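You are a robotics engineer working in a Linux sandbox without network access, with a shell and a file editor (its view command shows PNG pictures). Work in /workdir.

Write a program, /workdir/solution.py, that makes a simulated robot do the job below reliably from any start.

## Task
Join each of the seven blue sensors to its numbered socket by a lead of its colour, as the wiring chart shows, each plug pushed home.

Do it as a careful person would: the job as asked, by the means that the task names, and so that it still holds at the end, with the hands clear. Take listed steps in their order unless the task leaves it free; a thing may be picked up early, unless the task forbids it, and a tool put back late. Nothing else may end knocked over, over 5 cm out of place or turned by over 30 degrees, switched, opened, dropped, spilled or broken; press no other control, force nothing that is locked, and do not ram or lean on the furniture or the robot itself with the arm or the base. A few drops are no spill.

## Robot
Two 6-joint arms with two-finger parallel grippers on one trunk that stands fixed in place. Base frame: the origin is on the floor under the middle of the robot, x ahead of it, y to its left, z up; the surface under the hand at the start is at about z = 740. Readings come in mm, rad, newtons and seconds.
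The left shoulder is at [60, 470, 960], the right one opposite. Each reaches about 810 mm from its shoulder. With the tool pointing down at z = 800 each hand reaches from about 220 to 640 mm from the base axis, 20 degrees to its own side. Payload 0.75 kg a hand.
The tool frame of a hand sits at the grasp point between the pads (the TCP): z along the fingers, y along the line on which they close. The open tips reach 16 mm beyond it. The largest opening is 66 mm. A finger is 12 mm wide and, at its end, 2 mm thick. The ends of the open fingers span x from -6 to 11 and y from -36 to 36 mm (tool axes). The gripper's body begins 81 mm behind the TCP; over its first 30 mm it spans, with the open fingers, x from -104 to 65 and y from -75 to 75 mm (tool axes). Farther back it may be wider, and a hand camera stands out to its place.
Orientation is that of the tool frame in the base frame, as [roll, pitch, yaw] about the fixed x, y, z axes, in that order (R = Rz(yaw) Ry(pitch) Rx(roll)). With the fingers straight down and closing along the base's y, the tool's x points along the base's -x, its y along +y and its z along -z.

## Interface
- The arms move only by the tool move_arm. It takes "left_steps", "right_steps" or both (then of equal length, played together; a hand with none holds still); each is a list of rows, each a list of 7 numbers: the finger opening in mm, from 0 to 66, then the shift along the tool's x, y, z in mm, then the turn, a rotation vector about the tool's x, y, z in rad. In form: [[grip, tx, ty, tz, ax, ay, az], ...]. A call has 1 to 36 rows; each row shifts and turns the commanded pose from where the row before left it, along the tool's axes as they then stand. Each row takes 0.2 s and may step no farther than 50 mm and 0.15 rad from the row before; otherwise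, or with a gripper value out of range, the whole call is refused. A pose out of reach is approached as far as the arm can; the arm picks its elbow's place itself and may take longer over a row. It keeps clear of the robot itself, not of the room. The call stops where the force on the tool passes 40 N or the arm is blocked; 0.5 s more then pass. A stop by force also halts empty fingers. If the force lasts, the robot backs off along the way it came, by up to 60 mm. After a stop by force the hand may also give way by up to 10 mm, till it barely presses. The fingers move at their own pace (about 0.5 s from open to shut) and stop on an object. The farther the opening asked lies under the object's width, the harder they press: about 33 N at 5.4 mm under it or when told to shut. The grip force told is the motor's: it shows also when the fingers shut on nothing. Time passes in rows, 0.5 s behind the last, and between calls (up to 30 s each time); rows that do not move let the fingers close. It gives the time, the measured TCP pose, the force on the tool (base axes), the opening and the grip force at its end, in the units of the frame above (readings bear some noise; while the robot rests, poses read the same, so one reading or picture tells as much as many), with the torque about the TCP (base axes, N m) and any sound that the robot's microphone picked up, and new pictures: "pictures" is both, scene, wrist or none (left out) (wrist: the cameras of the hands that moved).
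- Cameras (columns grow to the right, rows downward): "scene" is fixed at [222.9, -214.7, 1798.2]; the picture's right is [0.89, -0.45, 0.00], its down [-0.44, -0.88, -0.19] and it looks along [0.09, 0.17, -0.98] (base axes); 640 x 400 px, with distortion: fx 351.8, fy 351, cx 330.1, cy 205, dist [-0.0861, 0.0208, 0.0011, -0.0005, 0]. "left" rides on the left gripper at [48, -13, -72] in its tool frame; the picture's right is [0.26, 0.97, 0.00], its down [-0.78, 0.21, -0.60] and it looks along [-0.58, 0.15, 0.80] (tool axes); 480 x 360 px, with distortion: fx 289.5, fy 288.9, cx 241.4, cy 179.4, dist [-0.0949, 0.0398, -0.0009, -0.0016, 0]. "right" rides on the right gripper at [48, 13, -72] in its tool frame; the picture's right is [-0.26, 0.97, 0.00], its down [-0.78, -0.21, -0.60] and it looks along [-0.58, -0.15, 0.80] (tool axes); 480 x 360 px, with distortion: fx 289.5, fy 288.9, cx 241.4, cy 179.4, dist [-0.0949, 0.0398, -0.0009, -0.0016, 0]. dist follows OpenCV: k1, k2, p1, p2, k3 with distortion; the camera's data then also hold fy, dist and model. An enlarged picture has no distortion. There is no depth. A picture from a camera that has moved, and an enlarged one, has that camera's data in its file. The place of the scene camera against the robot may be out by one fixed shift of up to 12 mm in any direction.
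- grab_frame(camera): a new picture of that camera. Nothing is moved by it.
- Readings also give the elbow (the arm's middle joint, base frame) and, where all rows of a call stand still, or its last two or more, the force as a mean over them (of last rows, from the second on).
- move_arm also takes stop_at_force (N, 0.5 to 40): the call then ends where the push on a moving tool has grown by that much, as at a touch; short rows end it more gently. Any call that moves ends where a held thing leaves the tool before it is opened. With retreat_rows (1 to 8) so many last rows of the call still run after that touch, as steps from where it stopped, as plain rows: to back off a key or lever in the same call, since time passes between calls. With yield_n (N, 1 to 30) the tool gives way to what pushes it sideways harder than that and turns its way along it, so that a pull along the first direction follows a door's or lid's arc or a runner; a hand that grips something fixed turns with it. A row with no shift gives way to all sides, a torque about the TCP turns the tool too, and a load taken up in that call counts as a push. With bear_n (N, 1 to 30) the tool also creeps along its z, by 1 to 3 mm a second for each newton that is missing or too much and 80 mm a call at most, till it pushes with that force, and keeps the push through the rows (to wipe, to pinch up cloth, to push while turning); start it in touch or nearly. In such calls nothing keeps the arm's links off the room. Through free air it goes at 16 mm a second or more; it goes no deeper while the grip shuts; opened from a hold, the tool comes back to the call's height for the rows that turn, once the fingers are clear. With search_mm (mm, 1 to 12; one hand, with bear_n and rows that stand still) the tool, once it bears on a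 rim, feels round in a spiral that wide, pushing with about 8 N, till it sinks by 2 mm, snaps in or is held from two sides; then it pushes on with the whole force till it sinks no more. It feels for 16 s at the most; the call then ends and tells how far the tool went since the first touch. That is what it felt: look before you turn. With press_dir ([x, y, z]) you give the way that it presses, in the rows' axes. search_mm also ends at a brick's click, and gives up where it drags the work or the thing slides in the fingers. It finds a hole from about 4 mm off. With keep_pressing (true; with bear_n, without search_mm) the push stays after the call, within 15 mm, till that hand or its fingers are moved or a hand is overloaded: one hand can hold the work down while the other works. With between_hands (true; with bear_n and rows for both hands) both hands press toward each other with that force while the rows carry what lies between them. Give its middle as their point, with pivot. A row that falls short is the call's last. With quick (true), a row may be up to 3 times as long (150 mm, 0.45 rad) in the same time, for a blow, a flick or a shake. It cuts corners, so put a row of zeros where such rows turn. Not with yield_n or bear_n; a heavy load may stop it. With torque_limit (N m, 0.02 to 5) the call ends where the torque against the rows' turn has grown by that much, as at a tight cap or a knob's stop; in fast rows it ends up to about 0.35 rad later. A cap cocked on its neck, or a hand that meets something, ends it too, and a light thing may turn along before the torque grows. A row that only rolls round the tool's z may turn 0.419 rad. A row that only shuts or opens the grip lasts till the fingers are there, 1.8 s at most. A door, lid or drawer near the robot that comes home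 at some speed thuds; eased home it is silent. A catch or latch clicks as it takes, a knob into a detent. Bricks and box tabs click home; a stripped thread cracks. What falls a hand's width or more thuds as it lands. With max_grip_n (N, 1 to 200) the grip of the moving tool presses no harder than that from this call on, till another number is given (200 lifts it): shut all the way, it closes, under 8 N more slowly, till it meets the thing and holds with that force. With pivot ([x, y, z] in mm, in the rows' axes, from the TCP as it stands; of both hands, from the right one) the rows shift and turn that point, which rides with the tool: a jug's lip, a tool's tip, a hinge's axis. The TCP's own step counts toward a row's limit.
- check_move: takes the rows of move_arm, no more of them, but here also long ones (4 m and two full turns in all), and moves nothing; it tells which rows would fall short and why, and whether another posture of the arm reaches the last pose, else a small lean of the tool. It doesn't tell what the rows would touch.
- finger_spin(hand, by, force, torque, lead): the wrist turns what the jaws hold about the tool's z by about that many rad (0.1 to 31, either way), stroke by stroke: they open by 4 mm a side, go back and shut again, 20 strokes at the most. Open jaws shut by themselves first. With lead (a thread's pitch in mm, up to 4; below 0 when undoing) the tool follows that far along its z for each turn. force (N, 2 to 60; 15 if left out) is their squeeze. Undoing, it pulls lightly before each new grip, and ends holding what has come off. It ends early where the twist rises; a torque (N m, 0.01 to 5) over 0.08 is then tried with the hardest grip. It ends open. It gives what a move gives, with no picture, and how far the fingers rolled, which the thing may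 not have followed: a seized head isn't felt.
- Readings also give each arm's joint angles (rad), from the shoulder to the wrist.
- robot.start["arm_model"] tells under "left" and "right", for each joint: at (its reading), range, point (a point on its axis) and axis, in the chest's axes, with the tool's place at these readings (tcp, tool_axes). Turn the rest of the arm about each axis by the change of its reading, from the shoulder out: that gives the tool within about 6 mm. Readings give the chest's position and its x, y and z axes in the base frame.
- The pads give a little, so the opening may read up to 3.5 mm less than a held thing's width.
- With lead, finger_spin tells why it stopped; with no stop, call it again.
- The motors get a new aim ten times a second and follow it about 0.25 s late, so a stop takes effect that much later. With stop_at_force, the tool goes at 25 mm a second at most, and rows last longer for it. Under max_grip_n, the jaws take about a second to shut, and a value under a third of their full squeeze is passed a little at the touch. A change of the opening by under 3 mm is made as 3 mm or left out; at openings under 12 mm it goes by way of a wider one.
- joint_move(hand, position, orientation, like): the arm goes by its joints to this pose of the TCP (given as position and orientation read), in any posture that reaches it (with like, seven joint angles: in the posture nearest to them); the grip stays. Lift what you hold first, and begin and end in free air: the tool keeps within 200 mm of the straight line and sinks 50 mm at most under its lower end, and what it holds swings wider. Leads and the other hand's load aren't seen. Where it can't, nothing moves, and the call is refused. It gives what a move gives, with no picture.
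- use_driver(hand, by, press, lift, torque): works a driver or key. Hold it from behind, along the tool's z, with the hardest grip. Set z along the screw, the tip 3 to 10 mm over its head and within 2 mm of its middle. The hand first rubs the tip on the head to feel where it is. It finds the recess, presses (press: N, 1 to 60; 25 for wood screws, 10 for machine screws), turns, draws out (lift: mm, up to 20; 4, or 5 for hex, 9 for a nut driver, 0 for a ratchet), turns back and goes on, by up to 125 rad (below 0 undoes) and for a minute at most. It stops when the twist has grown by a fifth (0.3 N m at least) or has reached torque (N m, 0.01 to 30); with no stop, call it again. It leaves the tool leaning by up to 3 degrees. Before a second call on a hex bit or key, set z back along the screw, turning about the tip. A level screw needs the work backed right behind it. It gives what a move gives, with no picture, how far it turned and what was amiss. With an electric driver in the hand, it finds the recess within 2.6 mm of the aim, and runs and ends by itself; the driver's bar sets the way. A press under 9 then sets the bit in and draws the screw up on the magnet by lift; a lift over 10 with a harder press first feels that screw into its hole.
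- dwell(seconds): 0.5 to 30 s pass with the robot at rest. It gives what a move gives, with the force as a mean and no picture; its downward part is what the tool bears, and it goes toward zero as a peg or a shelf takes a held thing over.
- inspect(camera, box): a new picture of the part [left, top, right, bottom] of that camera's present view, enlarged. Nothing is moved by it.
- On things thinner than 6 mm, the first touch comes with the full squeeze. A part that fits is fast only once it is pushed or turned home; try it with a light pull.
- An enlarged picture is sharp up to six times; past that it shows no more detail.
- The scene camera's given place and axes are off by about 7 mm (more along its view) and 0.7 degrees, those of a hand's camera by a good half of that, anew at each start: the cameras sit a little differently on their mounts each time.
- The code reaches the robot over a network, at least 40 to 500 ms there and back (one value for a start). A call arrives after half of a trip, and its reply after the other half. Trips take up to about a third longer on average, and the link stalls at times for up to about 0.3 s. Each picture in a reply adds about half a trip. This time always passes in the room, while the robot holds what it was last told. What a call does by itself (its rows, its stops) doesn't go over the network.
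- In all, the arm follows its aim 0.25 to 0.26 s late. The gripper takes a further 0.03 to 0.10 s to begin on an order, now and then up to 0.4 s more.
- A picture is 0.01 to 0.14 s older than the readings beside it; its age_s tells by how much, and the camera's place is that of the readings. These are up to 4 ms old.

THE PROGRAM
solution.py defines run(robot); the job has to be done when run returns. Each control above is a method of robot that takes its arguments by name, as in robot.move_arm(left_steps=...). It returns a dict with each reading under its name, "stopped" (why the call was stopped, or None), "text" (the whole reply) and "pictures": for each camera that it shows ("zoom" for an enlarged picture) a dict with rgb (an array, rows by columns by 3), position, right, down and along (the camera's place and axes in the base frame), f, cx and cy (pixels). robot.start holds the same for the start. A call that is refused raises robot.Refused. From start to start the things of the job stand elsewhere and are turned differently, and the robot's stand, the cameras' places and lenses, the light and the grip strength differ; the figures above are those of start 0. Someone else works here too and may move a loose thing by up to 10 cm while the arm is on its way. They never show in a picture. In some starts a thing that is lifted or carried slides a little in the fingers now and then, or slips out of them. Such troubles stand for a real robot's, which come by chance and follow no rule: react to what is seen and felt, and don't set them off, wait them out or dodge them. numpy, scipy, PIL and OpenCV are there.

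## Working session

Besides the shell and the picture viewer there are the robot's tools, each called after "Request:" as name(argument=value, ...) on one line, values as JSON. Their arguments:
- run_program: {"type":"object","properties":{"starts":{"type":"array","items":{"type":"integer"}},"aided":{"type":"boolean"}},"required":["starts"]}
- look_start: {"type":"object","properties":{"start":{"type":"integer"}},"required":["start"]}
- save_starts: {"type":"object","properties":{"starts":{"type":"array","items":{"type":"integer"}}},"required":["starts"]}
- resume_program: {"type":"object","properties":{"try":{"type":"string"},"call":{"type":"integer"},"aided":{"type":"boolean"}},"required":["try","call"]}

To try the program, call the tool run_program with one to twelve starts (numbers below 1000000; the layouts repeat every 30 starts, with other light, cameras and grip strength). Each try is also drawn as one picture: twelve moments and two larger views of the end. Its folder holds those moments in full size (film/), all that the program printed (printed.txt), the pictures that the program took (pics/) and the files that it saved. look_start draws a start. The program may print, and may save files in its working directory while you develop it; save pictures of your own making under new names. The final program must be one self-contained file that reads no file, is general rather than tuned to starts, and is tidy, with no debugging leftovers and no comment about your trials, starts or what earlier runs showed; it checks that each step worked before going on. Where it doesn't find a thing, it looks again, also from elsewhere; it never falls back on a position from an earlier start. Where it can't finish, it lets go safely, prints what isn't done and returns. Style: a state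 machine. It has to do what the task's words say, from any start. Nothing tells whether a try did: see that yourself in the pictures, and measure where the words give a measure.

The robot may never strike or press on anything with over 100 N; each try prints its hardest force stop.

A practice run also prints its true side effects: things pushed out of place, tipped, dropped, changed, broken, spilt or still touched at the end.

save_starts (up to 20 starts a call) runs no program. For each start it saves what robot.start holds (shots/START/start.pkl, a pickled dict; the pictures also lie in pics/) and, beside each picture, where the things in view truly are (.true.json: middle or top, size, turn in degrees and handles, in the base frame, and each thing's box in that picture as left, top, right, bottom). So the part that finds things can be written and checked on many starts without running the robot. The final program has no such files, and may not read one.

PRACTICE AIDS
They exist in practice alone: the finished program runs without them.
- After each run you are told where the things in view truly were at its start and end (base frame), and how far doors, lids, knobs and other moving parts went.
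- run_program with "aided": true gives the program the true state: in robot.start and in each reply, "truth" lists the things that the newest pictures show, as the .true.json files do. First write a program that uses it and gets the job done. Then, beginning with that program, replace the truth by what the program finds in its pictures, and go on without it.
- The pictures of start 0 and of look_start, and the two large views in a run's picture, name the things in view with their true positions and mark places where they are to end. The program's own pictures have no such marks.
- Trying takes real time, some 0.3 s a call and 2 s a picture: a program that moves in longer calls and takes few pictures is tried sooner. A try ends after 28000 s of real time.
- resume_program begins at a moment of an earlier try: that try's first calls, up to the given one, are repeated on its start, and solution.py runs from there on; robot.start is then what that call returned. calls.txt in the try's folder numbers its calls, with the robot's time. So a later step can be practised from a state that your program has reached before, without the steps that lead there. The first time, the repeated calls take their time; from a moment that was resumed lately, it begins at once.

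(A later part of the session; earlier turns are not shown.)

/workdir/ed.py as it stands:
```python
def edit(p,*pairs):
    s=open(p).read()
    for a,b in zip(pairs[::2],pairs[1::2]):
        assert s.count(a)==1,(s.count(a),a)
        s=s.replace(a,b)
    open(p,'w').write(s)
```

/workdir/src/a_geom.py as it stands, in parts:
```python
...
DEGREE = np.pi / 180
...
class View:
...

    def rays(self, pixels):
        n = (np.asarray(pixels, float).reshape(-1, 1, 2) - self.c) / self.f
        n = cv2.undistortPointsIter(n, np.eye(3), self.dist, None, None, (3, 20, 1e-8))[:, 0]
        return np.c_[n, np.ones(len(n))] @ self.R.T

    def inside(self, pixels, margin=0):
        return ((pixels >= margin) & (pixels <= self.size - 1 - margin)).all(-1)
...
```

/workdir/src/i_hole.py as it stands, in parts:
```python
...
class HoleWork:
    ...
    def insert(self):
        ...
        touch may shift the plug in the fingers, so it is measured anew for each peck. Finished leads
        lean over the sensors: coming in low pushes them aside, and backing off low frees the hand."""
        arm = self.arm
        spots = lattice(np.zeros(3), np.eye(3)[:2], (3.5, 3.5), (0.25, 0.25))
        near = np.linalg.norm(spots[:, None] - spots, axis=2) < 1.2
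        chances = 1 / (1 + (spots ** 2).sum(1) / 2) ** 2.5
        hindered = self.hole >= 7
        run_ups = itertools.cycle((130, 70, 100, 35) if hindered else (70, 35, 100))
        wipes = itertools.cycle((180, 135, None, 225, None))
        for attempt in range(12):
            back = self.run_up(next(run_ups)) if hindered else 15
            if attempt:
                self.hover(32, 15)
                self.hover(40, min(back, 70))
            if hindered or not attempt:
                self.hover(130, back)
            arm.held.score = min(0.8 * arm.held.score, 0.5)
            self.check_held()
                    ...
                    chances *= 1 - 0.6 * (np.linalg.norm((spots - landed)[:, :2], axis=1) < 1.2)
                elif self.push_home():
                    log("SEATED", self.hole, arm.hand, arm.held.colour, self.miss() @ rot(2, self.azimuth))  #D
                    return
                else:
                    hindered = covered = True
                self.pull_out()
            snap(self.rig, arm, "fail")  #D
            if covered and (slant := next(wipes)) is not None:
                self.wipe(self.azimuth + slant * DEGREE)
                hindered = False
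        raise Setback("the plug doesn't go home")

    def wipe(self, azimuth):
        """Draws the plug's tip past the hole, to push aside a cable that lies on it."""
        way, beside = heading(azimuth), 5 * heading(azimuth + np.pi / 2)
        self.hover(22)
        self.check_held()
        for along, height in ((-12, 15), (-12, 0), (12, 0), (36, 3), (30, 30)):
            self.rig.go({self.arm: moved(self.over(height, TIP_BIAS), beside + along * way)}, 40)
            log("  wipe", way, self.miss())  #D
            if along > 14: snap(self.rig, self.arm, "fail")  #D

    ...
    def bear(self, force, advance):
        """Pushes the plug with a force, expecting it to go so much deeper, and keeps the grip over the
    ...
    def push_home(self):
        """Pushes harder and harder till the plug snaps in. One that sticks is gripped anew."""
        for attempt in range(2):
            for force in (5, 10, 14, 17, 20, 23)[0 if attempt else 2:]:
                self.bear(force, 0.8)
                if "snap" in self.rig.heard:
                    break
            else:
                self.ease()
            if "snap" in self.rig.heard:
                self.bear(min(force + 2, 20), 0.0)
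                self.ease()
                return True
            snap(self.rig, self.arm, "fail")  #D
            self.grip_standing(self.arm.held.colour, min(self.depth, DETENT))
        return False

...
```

```bash
cd /workdir; python3 - <<'E'
from ed import edit
edit('src/a_geom.py',
'''    def rays(self, pixels):
        n = (np.asarray(pixels, float).reshape(-1, 1, 2) - self.c) / self.f
        n = cv2.undistortPointsIter(n, np.eye(3), self.dist, None, None, (3, 20, 1e-8))[:, 0]
        return np.c_[n, np.ones(len(n))] @ self.R.T

''','')
edit('src/i_hole.py',
'''        wipes = itertools.cycle((180, 135, None, 225, None))
''','''        wipes = itertools.cycle((180, 135, None))
''',
'''            if covered and (slant := next(wipes)) is not None:
                self.wipe(self.azimuth + slant * DEGREE)
''','''            if covered and (slant := next(wipes)):
                self.wipe(self.azimuth + arm.side * slant * DEGREE)
''',
'''        """Draws the plug's tip past the hole, to push aside a cable that lies on it."""
''','''        """Draws the plug's tip past the hole and well beyond, to push aside a cable that lies on it."""
''')
E
./mk final; python3 -c "import solution"; ./mk 0; cat sm2
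```

```text
2037 solution.py
2135 solution.py
#!/usr/bin/env python3
# sm2 RUN: one line per start: sensor, pecks/force at snap for each plug, setbacks
import sys,glob
for d in sorted(glob.glob(f'runs/{sys.argv[1]}*')):
    print(d[5:].replace('_start','/'),end=':'); n=0; f=''; st=''
    for l in open(d+'/log.txt'):
        w=l.split()
        if not w: continue
        if w[0]=='CHOSE': print(f' s{w[1]}'+(f'(c{float(w[3]):.0f})' if float(w[3])>4 else ''),end=' ')
        elif w[0]=='==' : t='#'+w[2].split('#')[1]; st=w[1]; print({'unplug':'UNPLUG ','lay_down':'LAY ','hand_back':'BACK ','give_up':'GIVEUP '}.get(st,''),end='')
        elif w[0]=='peck': n+=1
        elif w[0]=='push': f=w[1]
        elif w[0]=='shut' and st.startswith('plug'): print('R',end='')
        elif w[0]=='SEATED': print((f'{n}p' if n>1 else '')+f,end=','); n=0
        elif w[0]=='SETBACK': print(f'\n   !{st}{t} '+' '.join(w[1:]).split('|')[0].split('(')[0][:36],end=' ')
        elif w[0]=='NOTE' and 'stopped in' not in l: print('{'+' '.join(w[1:])[:70]+'}',end=' ')
        elif 'Error' in w[0]: print(f'\n   EXC {st} {t}',' '.join(w)[:130],end='')
    print()
```

Request:
run_program(starts=[300,301,302,303,304,305,306,307,308,309,310,313])

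```text
start 300: the program ran to its end; ended at 1590 s after 813 calls; force stops 0; side effects: none; picture: runs/069_start300/film.png
truly, at the start (base frame, mm): yellow sensor lead middle [324.0, 121.0, 743.0]; yellow plug middle [277.0, 15.0, 747.0], turned -15.0 degrees; yellow plug middle [316.0, 5.0, 747.0], turned 167.0 degrees; yellow sensor lead middle [401.0, -426.0, 743.0]; yellow plug middle [343.0, -329.0, 747.0], turned -152.0 degrees; yellow plug middle [378.0, -310.0, 747.0], turned 28.0 degrees; orange sensor lead middle [298.0, 254.0, 743.0]; orange plug middle [273.0, 141.0, 747.0], turned -4.0 degrees; orange plug middle [313.0, 139.0, 747.0], turned 178.0 degrees; black sensor lead middle [471.0, -478.0, 743.0]; black plug middle [412.0, -378.0, 747.0], turned -160.0 degrees; black plug middle [449.0, -364.0, 747.0], turned 21.0 degrees; orange sensor lead middle [400.0, 263.0, 743.0]; orange plug middle [450.0, 159.0, 747.0], turned 35.0 degrees; orange plug middle [483.0, 183.0, 747.0], turned -143.0 degrees; black sensor lead middle [570.0, 229.0, 743.0]
truly, at the end (base frame, mm): yellow sensor lead middle [485.0, -200.0, 910.0]; yellow plug middle [535.0, -232.0, 811.0], turned -23.0 degrees; yellow plug middle [419.0, -188.0, 797.0], turned -136.0 degrees; yellow sensor lead middle [461.0, 1.0, 905.0]; yellow plug middle [420.0, -56.0, 797.0], turned -102.0 degrees; yellow plug middle [535.0, 32.0, 811.0], turned -74.0 degrees; orange sensor lead middle [492.0, -215.0, 901.0]; orange plug middle [419.0, -232.0, 797.0], turned 137.0 degrees; orange plug middle [535.0, -144.0, 811.0], turned 68.0 degrees; black sensor lead middle [450.0, -180.0, 847.0]; black plug middle [420.0, -100.0, 797.0], turned -103.0 degrees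; black plug middle [535.0, -188.0, 811.0], turned 74.0 degrees; orange sensor lead middle [484.0, -110.0, 910.0]; orange plug middle [419.0, -144.0, 797.0], turned 56.0 degrees; orange plug middle [535.0, -56.0, 811.0], turned 133.0 degrees; black sensor lead middle [490.0, -37.0, 906.0]
done [2, 3, 1, 0, 4, 5, 6] t1590#813 1900

start 301: the program ran to its end; ended at 1448 s after 864 calls; force stops 0; side effects: none; picture: runs/069_start301/film.png
truly, at the start (base frame, mm): yellow sensor lead middle [326.0, 270.0, 743.0]; yellow plug middle [331.0, 154.0, 747.0], turned 11.0 degrees; yellow plug middle [370.0, 163.0, 747.0], turned -167.0 degrees; yellow sensor lead middle [425.0, -481.0, 743.0]; yellow plug middle [383.0, -373.0, 747.0], turned -170.0 degrees; yellow plug middle [422.0, -365.0, 747.0], turned 12.0 degrees; orange sensor lead middle [449.0, 247.0, 743.0]; orange plug middle [422.0, 130.0, 747.0], turned -152.0 degrees; orange plug middle [461.0, 136.0, 747.0], turned 174.0 degrees; black sensor lead middle [513.0, -461.0, 743.0]; black plug middle [465.0, -355.0, 747.0], turned -166.0 degrees; black plug middle [504.0, -345.0, 747.0], turned 15.0 degrees; orange sensor lead middle [564.0, 286.0, 745.0]; orange plug middle [538.0, 171.0, 747.0], turned 163.0 degrees; orange plug middle [561.0, 181.0, 749.0], turned 143.0 degrees; black sensor lead middle [640.0, 269.0, 743.0]
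truly, at the end (base frame, mm): yellow sensor lead middle [532.0, 18.0, 911.0]; yellow plug middle [585.0, -12.0, 811.0], turned -35.0 degrees; yellow plug middle [470.0, 32.0, 797.0], turned -116.0 degrees; yellow sensor lead middle [547.0, -161.0, 886.0]; yellow plug middle [585.0, -232.0, 811.0], turned 82.0 degrees; yellow plug middle [469.0, -188.0, 797.0], turned 47.0 degrees; orange sensor lead middle [537.0, -103.0, 903.0]; orange plug middle [585.0, -56.0, 811.0], turned -20.0 degrees; orange plug middle [470.0, -144.0, 797.0], turned -114.0 degrees; black sensor lead middle [497.0, -96.0, 827.0]; black plug middle [470.0, -12.0, 797.0], turned -103.0 degrees; black plug middle [585.0, -100.0, 811.0], turned 85.0 degrees; orange sensor lead middle [502.0, -152.0, 854.0]; orange plug middle [469.0, -232.0, 797.0], turned -18.0 degrees; orange plug middle [585.0, -144.0, 811.0], turned -124.0 degrees; black sensor lead middle [544.0, -113.0, 898.0]
done [0, 1, 2, 3, 4, 5, 6] t1448#864 1798

start 302: the program ran to its end; ended at 1451 s after 851 calls; force stops 0; side effects: none; picture: runs/069_start302/film.png
truly, at the start (base frame, mm): yellow sensor lead middle [333.0, 215.0, 743.0]; yellow plug middle [283.0, 111.0, 747.0], turned -17.0 degrees; yellow plug middle [321.0, 100.0, 747.0], turned 166.0 degrees; yellow sensor lead middle [314.0, -480.0, 743.0]; yellow plug middle [338.0, -366.0, 747.0], turned 157.0 degrees; yellow plug middle [375.0, -381.0, 747.0], turned -21.0 degrees; orange sensor lead middle [396.0, 284.0, 743.0]; orange plug middle [380.0, 169.0, 747.0], turned -2.0 degrees; orange plug middle [420.0, 171.0, 747.0], turned -176.0 degrees; black sensor lead middle [441.0, -441.0, 743.0]; black plug middle [430.0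, -326.0, 747.0], turned 175.0 degrees; black plug middle [470.0, -329.0, 747.0], turned -3.0 degrees; orange sensor lead middle [435.0, 270.0, 746.0]; orange plug middle [473.0, 160.0, 747.0], turned -153.0 degrees; orange plug middle [505.0, 180.0, 747.0], turned -154.0 degrees; black sensor lead middle [526.0, 296.0, 743.0]
truly, at the end (base frame, mm): yellow sensor lead middle [480.0, 34.0, 905.0]; yellow plug middle [535.0, -12.0, 811.0], turned -16.0 degrees; yellow plug middle [419.0, 31.0, 797.0], turned -125.0 degrees; yellow sensor lead middle [452.0, -249.0, 885.0]; yellow plug middle [419.0, -188.0, 797.0], turned -114.0 degrees; yellow plug middle [535.0, -232.0, 811.0], turned 81.0 degrees; orange sensor lead middle [481.0, -195.0, 911.0]; orange plug middle [419.0, -232.0, 797.0], turned 77.0 degrees; orange plug middle [535.0, -144.0, 811.0], turned 136.0 degrees; black sensor lead middle [507.0, -102.0, 885.0]; black plug middle [535.0, -188.0, 811.0], turned 84.0 degrees; black plug middle [419.0, -100.0, 797.0], turned 57.0 degrees; orange sensor lead middle [479.0, -105.0, 910.0]; orange plug middle [535.0, -56.0, 811.0], turned -22.0 degrees; orange plug middle [419.0, -144.0, 797.0], turned -108.0 degrees; black sensor lead middle [488.0, -41.0, 905.0]
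done [1, 0, 2, 3, 4, 5, 6] t1451#851 1784

start 303: the program ran to its end; ended at 1543 s after 748 calls; force stops 0; side effects: none; picture: runs/069_start303/film.png
truly, at the start (base frame, mm): yellow sensor lead middle [251.0, 197.0, 742.0]; yellow plug middle [286.0, 87.0, 747.0], turned 28.0 degrees; yellow plug middle [321.0, 106.0, 747.0], turned 28.0 degrees; yellow sensor lead middle [244.0, -327.0, 741.0]; yellow plug middle [289.0, -220.0, 747.0], turned -34.0 degrees; yellow plug middle [322.0, -242.0, 747.0], turned -34.0 degrees; orange sensor lead middle [370.0, 271.0, 743.0]; orange plug middle [376.0, 155.0, 747.0], turned 12.0 degrees; orange plug middle [415.0, 164.0, 747.0], turned -166.0 degrees; black sensor lead middle [447.0, -485.0, 743.0]; black plug middle [423.0, -371.0, 747.0], turned -179.0 degrees; black plug middle [463.0, -370.0, 747.0], turned 3.0 degrees; orange sensor lead middle [481.0, 235.0, 743.0]; orange plug middle [463.0, 122.0, 747.0], turned -1.0 degrees; orange plug middle [500.0, 121.0, 747.0], turned -176.0 degrees; black sensor lead middle [564.0, 298.0, 743.0]
truly, at the end (base frame, mm): yellow sensor lead middle [471.0, -222.0, 911.0]; yellow plug middle [535.0, -232.0, 811.0], turned -47.0 degrees; yellow plug middle [419.0, -188.0, 797.0], turned -116.0 degrees; yellow sensor lead middle [480.0, -10.0, 910.0]; yellow plug middle [535.0, 32.0, 811.0], turned 55.0 degrees; yellow plug middle [419.0, -56.0, 797.0], turned 103.0 degrees; orange sensor lead middle [483.0, -198.0, 910.0]; orange plug middle [535.0, -144.0, 811.0], turned -24.0 degrees; orange plug middle [419.0, -232.0, 797.0], turned -114.0 degrees; black sensor lead middle [505.0, -103.0, 887.0]; black plug middle [535.0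, -188.0, 811.0], turned 70.0 degrees; black plug middle [420.0, -100.0, 797.0], turned 49.0 degrees; orange sensor lead middle [480.0, -107.0, 911.0]; orange plug middle [419.0, -144.0, 797.0], turned 81.0 degrees; orange plug middle [535.0, -56.0, 811.0], turned 134.0 degrees; black sensor lead middle [487.0, -35.0, 905.0]
done [2, 3, 4, 1, 5, 6, 0] t1542#748 1774

start 304: the program ran to its end; ended at 1443 s after 766 calls; force stops 0; side effects: none; picture: runs/069_start304/film.png
truly, at the start (base frame, mm): yellow sensor lead middle [332.0, 199.0, 745.0]; yellow plug middle [311.0, 88.0, 747.0], turned -3.0 degrees; yellow plug middle [351.0, 86.0, 747.0], turned 177.0 degrees; yellow sensor lead middle [243.0, -283.0, 741.0]; yellow plug middle [282.0, -173.0, 747.0], turned -30.0 degrees; yellow plug middle [316.0, -194.0, 747.0], turned -31.0 degrees; orange sensor lead middle [300.0, 277.0, 743.0]; orange plug middle [313.0, 162.0, 747.0], turned 12.0 degrees; orange plug middle [352.0, 173.0, 747.0], turned 15.0 degrees; black sensor lead middle [387.0, -450.0, 743.0]; black plug middle [361.0, -337.0, 747.0], turned -178.0 degrees; black plug middle [401.0, -335.0, 747.0], turned 4.0 degrees; orange sensor lead middle [460.0, 327.0, 743.0]; orange plug middle [449.0, 212.0, 747.0], turned 4.0 degrees; orange plug middle [489.0, 215.0, 747.0], turned -175.0 degrees; black sensor lead middle [561.0, 323.0, 743.0]
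truly, at the end (base frame, mm): yellow sensor lead middle [502.0, -3.0, 888.0]; yellow plug middle [535.0, 82.0, 811.0], turned -100.0 degrees; yellow plug middle [419.0, -6.0, 797.0], turned -74.0 degrees; yellow sensor lead middle [457.0, -183.0, 903.0]; yellow plug middle [419.0, -138.0, 797.0], turned -108.0 degrees; yellow plug middle [535.0, -183.0, 811.0], turned 100.0 degrees; orange sensor lead middle [484.0, -148.0, 909.0]; orange plug middle [535.0, -94.0, 811.0], turned -21.0 degrees; orange plug middle [419.0, -182.0, 797.0], turned -108.0 degrees; black sensor lead middle [502.0, -58.0, 893.0]; black plug middle [535.0, -139.0, 811.0], turned 72.0 degrees; black plug middle [419.0, -51.0, 797.0], turned 77.0 degrees; orange sensor lead middle [488.0, -71.0, 906.0]; orange plug middle [419.0, -94.0, 797.0], turned 80.0 degrees; orange plug middle [535.0, -6.0, 811.0], turned 134.0 degrees; black sensor lead middle [494.0, 22.0, 901.0]
done [2, 1, 3, 0, 4, 5, 6] t1442#766 1796

start 305: the program ran to its end; ended at 1779 s after 771 calls; force stops 0; side effects: none; picture: runs/069_start305/film.png
truly, at the start (base frame, mm): yellow sensor lead middle [268.0, 257.0, 743.0]; yellow plug middle [252.0, 142.0, 747.0], turned -9.0 degrees; yellow plug middle [292.0, 143.0, 747.0], turned -165.0 degrees; yellow sensor lead middle [319.0, -331.0, 745.0]; yellow plug middle [257.0, -232.0, 747.0], turned -161.0 degrees; yellow plug middle [295.0, -219.0, 747.0], turned 19.0 degrees; orange sensor lead middle [288.0, 154.0, 747.0]; orange plug middle [233.0, 62.0, 747.0], turned 18.0 degrees; orange plug middle [271.0, 75.0, 747.0], turned -161.0 degrees; black sensor lead middle [345.0, -428.0, 743.0]; black plug middle [322.0, -314.0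, 747.0], turned -179.0 degrees; black plug middle [362.0, -312.0, 747.0], turned 4.0 degrees; orange sensor lead middle [441.0, 249.0, 743.0]; orange plug middle [407.0, 138.0, 747.0], turned -8.0 degrees; orange plug middle [447.0, 133.0, 747.0], turned 174.0 degrees; black sensor lead middle [538.0, 224.0, 743.0]
truly, at the end (base frame, mm): yellow sensor lead middle [422.0, -217.0, 912.0]; yellow plug middle [485.0, -232.0, 811.0], turned -49.0 degrees; yellow plug middle [369.0, -188.0, 797.0], turned -116.0 degrees; yellow sensor lead middle [451.0, 62.0, 878.0]; yellow plug middle [485.0, -12.0, 811.0], turned 82.0 degrees; yellow plug middle [370.0, 32.0, 797.0], turned 70.0 degrees; orange sensor lead middle [452.0, -178.0, 891.0]; orange plug middle [369.0, -231.0, 797.0], turned 56.0 degrees; orange plug middle [484.0, -145.0, 811.0], turned 115.0 degrees; black sensor lead middle [449.0, -117.0, 901.0]; black plug middle [485.0, -188.0, 811.0], turned 86.0 degrees; black plug middle [369.0, -100.0, 797.0], turned 66.0 degrees; orange sensor lead middle [434.0, -111.0, 910.0]; orange plug middle [369.0, -144.0, 797.0], turned 92.0 degrees; orange plug middle [485.0, -56.0, 811.0], turned 132.0 degrees; black sensor lead middle [439.0, -34.0, 904.0]
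done [0, 1, 2, 3, 4, 5, 6] t1778#771 1932

start 306: the program ran to its end; ended at 1562 s after 799 calls; force stops 0; side effects: none; picture: runs/069_start306/film.png
truly, at the start (base frame, mm): yellow sensor lead middle [314.0, 244.0, 743.0]; yellow plug middle [301.0, 123.0, 747.0], turned -1.0 degrees; yellow plug middle [354.0, 138.0, 747.0], turned -171.0 degrees; yellow sensor lead middle [360.0, -339.0, 743.0]; yellow plug middle [294.0, -246.0, 747.0], turned -150.0 degrees; yellow plug middle [329.0, -226.0, 747.0], turned 31.0 degrees; orange sensor lead middle [393.0, 237.0, 743.0]; orange plug middle [375.0, 124.0, 747.0], turned 4.0 degrees; orange plug middle [416.0, 121.0, 747.0], turned -179.0 degrees; black sensor lead middle [458.0, -470.0, 743.0]; black plug middle [405.0, -367.0, 747.0], turned -163.0 degrees; black plug middle [443.0, -355.0, 747.0], turned 18.0 degrees; orange sensor lead middle [456.0, 260.0, 743.0]; orange plug middle [453.0, 144.0, 747.0], turned 7.0 degrees; orange plug middle [492.0, 150.0, 747.0], turned -171.0 degrees; black sensor lead middle [579.0, 262.0, 743.0]
truly, at the end (base frame, mm): yellow sensor lead middle [468.0, -228.0, 910.0]; yellow plug middle [535.0, -232.0, 811.0], turned -52.0 degrees; yellow plug middle [419.0, -188.0, 797.0], turned -108.0 degrees; yellow sensor lead middle [507.0, 62.0, 867.0]; yellow plug middle [535.0, -13.0, 811.0], turned 82.0 degrees; yellow plug middle [419.0, 32.0, 797.0], turned 47.0 degrees; orange sensor lead middle [482.0, -106.0, 910.0]; orange plug middle [535.0, -56.0, 811.0], turned -20.0 degrees; orange plug middle [419.0, -144.0, 797.0], turned -112.0 degrees; black sensor lead middle [507.0, -9.0, 878.0]; black plug middle [535.0, -100.0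, 811.0], turned 90.0 degrees; black plug middle [420.0, -12.0, 797.0], turned 57.0 degrees; orange sensor lead middle [476.0, -195.0, 911.0]; orange plug middle [420.0, -232.0, 797.0], turned 75.0 degrees; orange plug middle [535.0, -144.0, 811.0], turned 134.0 degrees; black sensor lead middle [480.0, -134.0, 909.0]
done [0, 1, 2, 3, 4, 5, 6] t1561#799 1824

start 307: the program ran to its end; ended at 1370 s after 778 calls; force stops 0; side effects: none; picture: runs/069_start307/film.png
truly, at the start (base frame, mm): yellow sensor lead middle [312.0, 289.0, 745.0]; yellow plug middle [273.0, 178.0, 747.0], turned 167.0 degrees; yellow plug middle [312.0, 174.0, 748.0], turned 161.0 degrees; yellow sensor lead middle [413.0, -432.0, 744.0]; yellow plug middle [340.0, -342.0, 747.0], turned -150.0 degrees; yellow plug middle [371.0, -324.0, 747.0], turned -151.0 degrees; orange sensor lead middle [304.0, 201.0, 743.0]; orange plug middle [308.0, 85.0, 747.0], turned 10.0 degrees; orange plug middle [348.0, 94.0, 747.0], turned -167.0 degrees; black sensor lead middle [453.0, -437.0, 744.0]; black plug middle [437.0, -322.0, 748.0], turned -164.0 degrees; black plug middle [477.0, -324.0, 747.0], turned 178.0 degrees; orange sensor lead middle [526.0, 272.0, 744.0]; orange plug middle [451.0, 184.0, 747.0], turned 150.0 degrees; orange plug middle [485.0, 164.0, 747.0], turned 150.0 degrees; black sensor lead middle [553.0, 266.0, 747.0]
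truly, at the end (base frame, mm): yellow sensor lead middle [453.0, -6.0, 829.0]; yellow plug middle [535.0, -12.0, 811.0], turned 86.0 degrees; yellow plug middle [420.0, 32.0, 797.0], turned 93.0 degrees; yellow sensor lead middle [452.0, -246.0, 888.0]; yellow plug middle [419.0, -188.0, 797.0], turned -108.0 degrees; yellow plug middle [535.0, -232.0, 811.0], turned 88.0 degrees; orange sensor lead middle [479.0, -111.0, 910.0]; orange plug middle [535.0, -56.0, 811.0], turned -45.0 degrees; orange plug middle [419.0, -144.0, 797.0], turned -103.0 degrees; black sensor lead middle [512.0, -97.0, 872.0]; black plug middle [535.0, -188.0, 811.0], turned 80.0 degrees; black plug middle [420.0, -100.0, 797.0], turned 58.0 degrees; orange sensor lead middle [483.0, -198.0, 910.0]; orange plug middle [419.0, -232.0, 797.0], turned 80.0 degrees; orange plug middle [535.0, -144.0, 811.0], turned 133.0 degrees; black sensor lead middle [506.0, -16.0, 880.0]
done [0, 1, 2, 3, 4, 5, 6] t1370#778 1685

start 308: the program ran to its end; ended at 1480 s after 753 calls; force stops 0; side effects: none; picture: runs/069_start308/film.png
truly, at the start (base frame, mm): yellow sensor lead middle [319.0, 356.0, 743.0]; yellow plug middle [304.0, 241.0, 747.0], turned 1.0 degrees; yellow plug middle [344.0, 242.0, 747.0], turned -177.0 degrees; yellow sensor lead middle [360.0, -368.0, 743.0]; yellow plug middle [305.0, -265.0, 747.0], turned -163.0 degrees; yellow plug middle [343.0, -253.0, 747.0], turned 19.0 degrees; orange sensor lead middle [389.0, 342.0, 743.0]; orange plug middle [382.0, 226.0, 747.0], turned 5.0 degrees; orange plug middle [422.0, 231.0, 747.0], turned -173.0 degrees; black sensor lead middle [378.0, -231.0, 743.0]; black plug middle [290.0, -155.0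, 747.0], turned -141.0 degrees; black plug middle [321.0, -130.0, 747.0], turned 40.0 degrees; orange sensor lead middle [475.0, 351.0, 743.0]; orange plug middle [455.0, 237.0, 747.0], turned -1.0 degrees; orange plug middle [495.0, 237.0, 747.0], turned -179.0 degrees; black sensor lead middle [562.0, 363.0, 743.0]
truly, at the end (base frame, mm): yellow sensor lead middle [486.0, 147.0, 856.0]; yellow plug middle [419.0, 131.0, 797.0], turned 88.0 degrees; yellow plug middle [535.0, 88.0, 811.0], turned -76.0 degrees; yellow sensor lead middle [453.0, -153.0, 874.0]; yellow plug middle [419.0, -88.0, 797.0], turned -105.0 degrees; yellow plug middle [535.0, -132.0, 811.0], turned 81.0 degrees; orange sensor lead middle [503.0, -42.0, 886.0]; orange plug middle [535.0, 44.0, 811.0], turned -86.0 degrees; orange plug middle [419.0, -43.0, 797.0], turned -73.0 degrees; black sensor lead middle [505.0, -2.0, 885.0]; black plug middle [535.0, -88.0, 811.0], turned 70.0 degrees; black plug middle [419.0, 0.0, 797.0], turned 64.0 degrees; orange sensor lead middle [493.0, -115.0, 903.0]; orange plug middle [535.0, -44.0, 811.0], turned -31.0 degrees; orange plug middle [419.0, -132.0, 797.0], turned -120.0 degrees; black sensor lead middle [459.0, -9.0, 869.0]
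done [4, 3, 2, 5, 6, 1, 0] t1479#753 1720

start 309: the program ran to its end; ended at 1621 s after 806 calls; force stops 0; side effects: none; picture: runs/069_start309/film.png
truly, at the start (base frame, mm): yellow sensor lead middle [352.0, 97.0, 743.0]; yellow plug middle [341.0, -18.0, 747.0], turned 3.0 degrees; yellow plug middle [381.0, -15.0, 747.0], turned -175.0 degrees; yellow sensor lead middle [300.0, -369.0, 742.0]; yellow plug middle [328.0, -256.0, 747.0], turned -25.0 degrees; yellow plug middle [364.0, -273.0, 747.0], turned -25.0 degrees; orange sensor lead middle [441.0, 223.0, 743.0]; orange plug middle [429.0, 108.0, 747.0], turned 3.0 degrees; orange plug middle [469.0, 111.0, 747.0], turned -175.0 degrees; black sensor lead middle [473.0, -478.0, 743.0]; black plug middle [452.0, -364.0, 747.0], turned -180.0 degrees; black plug middle [492.0, -363.0, 747.0], turned 2.0 degrees; orange sensor lead middle [520.0, 178.0, 743.0]; orange plug middle [501.0, 64.0, 747.0], turned 0.0 degrees; orange plug middle [541.0, 65.0, 747.0], turned -178.0 degrees; black sensor lead middle [607.0, 222.0, 743.0]
truly, at the end (base frame, mm): yellow sensor lead middle [537.0, -79.0, 908.0]; yellow plug middle [469.0, -106.0, 797.0], turned 75.0 degrees; yellow plug middle [585.0, -19.0, 811.0], turned 123.0 degrees; yellow sensor lead middle [507.0, -278.0, 904.0]; yellow plug middle [470.0, -238.0, 797.0], turned -134.0 degrees; yellow plug middle [585.0, -282.0, 811.0], turned 101.0 degrees; orange sensor lead middle [524.0, -148.0, 910.0]; orange plug middle [585.0, -106.0, 811.0], turned -22.0 degrees; orange plug middle [469.0, -194.0, 797.0], turned -134.0 degrees; black sensor lead middle [504.0, -126.0, 898.0]; black plug middle [469.0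, -62.0, 797.0], turned -100.0 degrees; black plug middle [585.0, -150.0, 811.0], turned 73.0 degrees; orange sensor lead middle [533.0, -245.0, 911.0]; orange plug middle [470.0, -282.0, 797.0], turned 75.0 degrees; orange plug middle [585.0, -194.0, 811.0], turned 137.0 degrees; black sensor lead middle [528.0, -194.0, 909.0]
done [0, 1, 2, 3, 4, 5, 6] t1621#806 1738

start 310: the program ran to its end; ended at 1461 s after 765 calls; force stops 0; side effects: none; picture: runs/069_start310/film.png
truly, at the start (base frame, mm): yellow sensor lead middle [276.0, 285.0, 743.0]; yellow plug middle [252.0, 171.0, 747.0], turned -3.0 degrees; yellow plug middle [293.0, 170.0, 747.0], turned 179.0 degrees; yellow sensor lead middle [319.0, -397.0, 743.0]; yellow plug middle [257.0, -297.0, 747.0], turned -160.0 degrees; yellow plug middle [294.0, -283.0, 747.0], turned 23.0 degrees; orange sensor lead middle [344.0, 238.0, 743.0]; orange plug middle [332.0, 122.0, 747.0], turned 3.0 degrees; orange plug middle [372.0, 125.0, 747.0], turned -175.0 degrees; black sensor lead middle [340.0, -477.0, 745.0]; black plug middle [375.0, -368.0, 747.0], turned 154.0 degrees; black plug middle [415.0, -385.0, 747.0], turned 150.0 degrees; orange sensor lead middle [429.0, 243.0, 743.0]; orange plug middle [407.0, 129.0, 747.0], turned -2.0 degrees; orange plug middle [447.0, 129.0, 747.0], turned 180.0 degrees; black sensor lead middle [588.0, 234.0, 743.0]
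truly, at the end (base frame, mm): yellow sensor lead middle [398.0, 14.0, 890.0]; yellow plug middle [369.0, -56.0, 797.0], turned 107.0 degrees; yellow plug middle [485.0, 33.0, 811.0], turned -86.0 degrees; yellow sensor lead middle [402.0, -246.0, 889.0]; yellow plug middle [369.0, -188.0, 797.0], turned -108.0 degrees; yellow plug middle [485.0, -232.0, 811.0], turned 83.0 degrees; orange sensor lead middle [431.0, -109.0, 910.0]; orange plug middle [369.0, -144.0, 797.0], turned 80.0 degrees; orange plug middle [485.0, -56.0, 811.0], turned 134.0 degrees; black sensor lead middle [458.0, -101.0, 882.0]; black plug middle [485.0, -188.0, 811.0], turned 75.0 degrees; black plug middle [369.0, -100.0, 797.0], turned 55.0 degrees; orange sensor lead middle [433.0, -199.0, 910.0]; orange plug middle [369.0, -232.0, 797.0], turned 84.0 degrees; orange plug middle [485.0, -144.0, 811.0], turned 125.0 degrees; black sensor lead middle [443.0, -30.0, 901.0]
done [2, 3, 1, 4, 5, 6, 0] t1461#765 1849

start 313: the program ran to its end; ended at 1525 s after 869 calls; force stops 0; side effects: none; picture: runs/069_start313/film.png
truly, at the start (base frame, mm): yellow sensor lead middle [303.0, 278.0, 742.0]; yellow plug middle [344.0, 171.0, 747.0], turned 29.0 degrees; yellow plug middle [376.0, 188.0, 747.0], turned 32.0 degrees; yellow sensor lead middle [344.0, -420.0, 743.0]; yellow plug middle [330.0, -304.0, 747.0], turned 176.0 degrees; yellow plug middle [370.0, -306.0, 747.0], turned -3.0 degrees; orange sensor lead middle [328.0, 199.0, 744.0]; orange plug middle [349.0, 89.0, 747.0], turned -157.0 degrees; orange plug middle [388.0, 96.0, 747.0], turned -158.0 degrees; black sensor lead middle [350.0, -307.0, 745.0]; black plug middle [350.0, -192.0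, 747.0], turned 171.0 degrees; black plug middle [390.0, -198.0, 747.0], turned 171.0 degrees; orange sensor lead middle [539.0, 301.0, 743.0]; orange plug middle [503.0, 191.0, 747.0], turned -9.0 degrees; orange plug middle [542.0, 186.0, 747.0], turned 173.0 degrees; black sensor lead middle [656.0, 272.0, 743.0]
truly, at the end (base frame, mm): yellow sensor lead middle [528.0, -151.0, 912.0]; yellow plug middle [469.0, -138.0, 797.0], turned 71.0 degrees; yellow plug middle [585.0, -182.0, 811.0], turned 131.0 degrees; yellow sensor lead middle [527.0, 52.0, 909.0]; yellow plug middle [585.0, 82.0, 811.0], turned 56.0 degrees; yellow plug middle [469.0, -6.0, 797.0], turned 81.0 degrees; orange sensor lead middle [558.0, -157.0, 834.0]; orange plug middle [585.0, -94.0, 811.0], turned 121.0 degrees; orange plug middle [470.0, -182.0, 797.0], turned 78.0 degrees; black sensor lead middle [561.0, 32.0, 883.0]; black plug middle [585.0, -50.0, 811.0], turned 77.0 degrees; black plug middle [470.0, 38.0, 797.0], turned 72.0 degrees; orange sensor lead middle [535.0, -68.0, 908.0]; orange plug middle [469.0, -94.0, 797.0], turned 85.0 degrees; orange plug middle [585.0, -6.0, 811.0], turned 116.0 degrees; black sensor lead middle [534.0, -88.0, 910.0]
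done [1, 2, 3, 4, 0, 5, 6] t1524#869 1975
```

```bash
cd /workdir; ./sm2 069; grep -c wipe runs/069*/log.txt | grep -v ":0"
```

```text
069/300: s2 19,16, s3 16,16, s1 2p16,19, s0(c4) 19,19, s4(c4) 16,20, s5 19,16, s6 2p16,16,
069/301: s0 19,R16, s1 16,19, s2 19,16, s3 19,19, s4(c7) 19,20, s5 19,RR2p19, s6 19,19,
069/302: s1 2p19,19, s0 20,2p19, s2 16,19, s3 19,16, s4 16,19, s5 16,19, s6 16,19,
069/303: s2 19,20, s3 19,19, s4 19,20, s1 19,19, s5 19,16, s6 19,19, s0 19,20,
069/304: s2 20,16, s1 19,19, s3 19,16, s0 2p16,20, s4 20,19, s5 20,16, s6 19,16,
069/305: s0 19,19, s1(c4) 19,19, s2 19,19, s3 19,19, s4(c6) 19,R16, s5 19,19, s6 16,19,
069/306: s0 19,19, s1 20,20, s2 19,20, s3 19,19, s4 20,19, s5 16,16, s6 19,19,
069/307: s0(c9) 19,16, s1(c22) 20,19, s2(c6) 20,16, s3(c6) 16,16, s4 19,19, s5 19,16, s6 16,19,
069/308: s4 19,16, s3 19,20, s2 16,20, s5 19,19, s6 16,16, s1 19,19, s0 19,19,
069/309: s0 20,19, s1 20,19, s2 19,R12, s3 19,19, s4 19,R2p7, s5 19,19, s6 16,R12,
069/310: s2 19,19, s3 19,19, s1 20,16, s4 19,20, s5 19,16, s6 19,2p19, s0 19,20,
069/313: s1(c6) 2p20,19, s2(c6) 16,19, s3(c6) 16,19, s4 19,16, s0 19,20, s5 19,19, s6 RR2p16,19,
runs/069_start301/log.txt:5
runs/069_start313/log.txt:5
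```

```bash
cd /workdir; grep -E "peck|push|SEATED|^shut|wipe|CHOSE" runs/069_start309/log.txt | awk '/CHOSE 2/,/CHOSE 3/' | tail -14 | cut -c1-110; grep -E "peck|push|SEATED|^shut|wipe|CHOSE" runs/069_start309/log.txt | awk '/CHOSE 4/,/CHOSE 5/' | tail -18| cut -c1-110;  grep -E "peck|push|SEATED|^shut|wipe|CHOSE" runs/069_start301/log.txt | awk '/CHOSE 5/,/CHOSE 6/' | tail -32| cut -c1-110
```

```text
shut right 13.0 [27.4 0.53 22.9] [-0.82 0.00 -0.58]
  peck 4 [0.00 0.00 0.00] [-0.16 -0.21 -1.9]
    push 5 3.5 [0.74 -0.25] [1.08 -0.02] 
    push 10 5.6 [0.67 -0.04] [0.78 -0.29] 
    push 14 6.4 [0.58 0.05] [0.54 -0.19] 
    push 17 6.9 [0.46 0.06] [0.05 -0.02] 
    push 20 7.0 [0.43 0.01] [0.04 -0.03] 
    push 23 7.4 [0.48 0.03] [0.15 -0.14] 
shut right 13.0 [26.4 -0.29 22.1] [-0.83 0.01 -0.55]
    push 5 7.1 [0.19 0.12] [0.08 0.16] 
    push 10 10.3 [1.01 -0.03] [0.62 -0.11] heard: snap
    push 12 11.8 [1.21 -0.11] [0.23 -0.35] heard: snap
SEATED 4 right orange [1.15 -0.08 -11.4]
CHOSE 3 right 0.7 0.7  right 31.0 black [487.0 -330.6 747.2] [55.0 0.00 0.00] 30 52
    push 17 11.5 [0.32 1.32] [-0.32 -0.10] heard: snap
    push 19 11.5 [0.32 1.30] [-0.49 -0.10] heard: snap
SEATED 11 right orange [1.39 -0.15 -11.0]
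shut right 13.2 [26.6 0.35 22.3] [-0.82 0.00 -0.57]
  peck 6 [0.00 0.00 0.00] [-0.15 -0.95 -0.58]
    push 5 0.6 [0.51 -0.17] [-0.11 0.08] 
  peck 6 [0.00 0.25 0.00] [-0.04 0.15 -2.1]
    push 5 3.0 [0.31 -0.06] [0.65 0.07] 
    push 10 5.1 [-0.28 -0.29] [1.00 -0.08] 
    push 14 6.1 [0.07 -0.51] [0.57 -0.23] 
    push 17 6.4 [-0.14 -0.52] [0.34 -0.22] 
    push 20 7.3 [-0.14 -0.00] [0.11 -0.03] 
    push 23 10.1 [0.10 -0.33] [0.26 -0.43] 
shut right 13.0 [29.0 -0.28 22.2] [-0.84 0.00 -0.55]
    push 5 8.5 [0.01 0.09] [0.04 0.04] heard: snap
    push 7 9.4 [0.76 0.25] [0.29 -0.05] heard: snap
SEATED 6 right orange [2.1 -0.14 -9.2]
CHOSE 5 right 2.6 2.6  left 66.0 black [644.3 90.6 747.2] [70.0 15.0 -14.0] 26 132
SEATED 12 right black [1.20 0.35 -11.0]
shut right 13.3 [28.3 1.5 22.2] [-0.82 -0.01 -0.57]
  peck 3 [0.00 0.00 0.00] [-0.11 0.24 -1.9]
    push 5 3.2 [0.31 0.19] [0.56 0.56] 
    push 10 5.9 [0.05 0.30] [0.34 0.25] 
    push 14 6.8 [0.38 0.11] [0.24 -0.05] 
    push 17 7.0 [0.42 -0.05] [0.14 -0.22] 
    push 20 7.4 [0.40 0.07] [-0.01 -0.07] 
    push 23 7.7 [0.13 0.40] [0.04 0.16] 
shut right 13.1 [30.1 -0.94 21.5] [-0.84 0.00 -0.54]
    push 5 6.7 [0.02 0.09] [-0.03 -0.14] 
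    push 10 7.1 [0.40 0.21] [0.04 0.41] 
    push 14 7.5 [1.5 0.44] [0.36 0.17] 
    push 17 7.6 [1.9 0.18] [0.18 -0.02] 
    push 20 7.9 [1.8 0.33] [0.12 -0.29] 
    push 23 7.9 [1.8 0.26] [0.08 -0.26] 
shut right 13.1 [29.2 -0.69 22.2] [-0.84 0.00 -0.54]
    push -8 2.6 [0.98 0.40] [-0.38 0.67] 
    push -14 -4.8 [5.4 2.8] [-1.44 0.05] 
  wipe [-1.00 0.00 0.00] [11.0 -4.4 13.4]
  wipe [-1.00 0.00 0.00] [12.6 -3.0 1.31]
  wipe [-1.00 0.00 0.00] [-12.1 -2.9 0.26]
  wipe [-1.00 0.00 0.00] [-35.3 -6.2 3.7]
  wipe [-1.00 0.00 0.00] [-29.4 -3.4 31.6]
  peck 3 [0.00 0.00 0.00] [1.9 -0.12 -0.25]
    push 5 2.2 [0.69 0.35] [0.20 -0.13] 
    push 10 5.1 [0.56 0.12] [0.49 -0.21] 
    push 14 6.5 [0.56 0.26] [0.45 -0.13] 
    push 17 11.0 [-0.35 0.04] [0.41 -0.23] heard: snap
    push 19 11.3 [-0.28 0.58] [0.12 0.21] heard: snap
SEATED 3 right black [0.46 -0.12 -11.0]
CHOSE 6 right 0.5 0.5  right 31.0 yellow [388.6 -334.7 747.2] [55.0 0.00 0.00] 30 116
```

```bash
cd /workdir; python3 - <<'E'
from ed import edit
edit('src/i_hole.py','''self.bear(min(force + 2, 20), 0.0)''','''self.bear(18, 0.0)''')
E
./mk 0
```

```text
2135 solution.py
```

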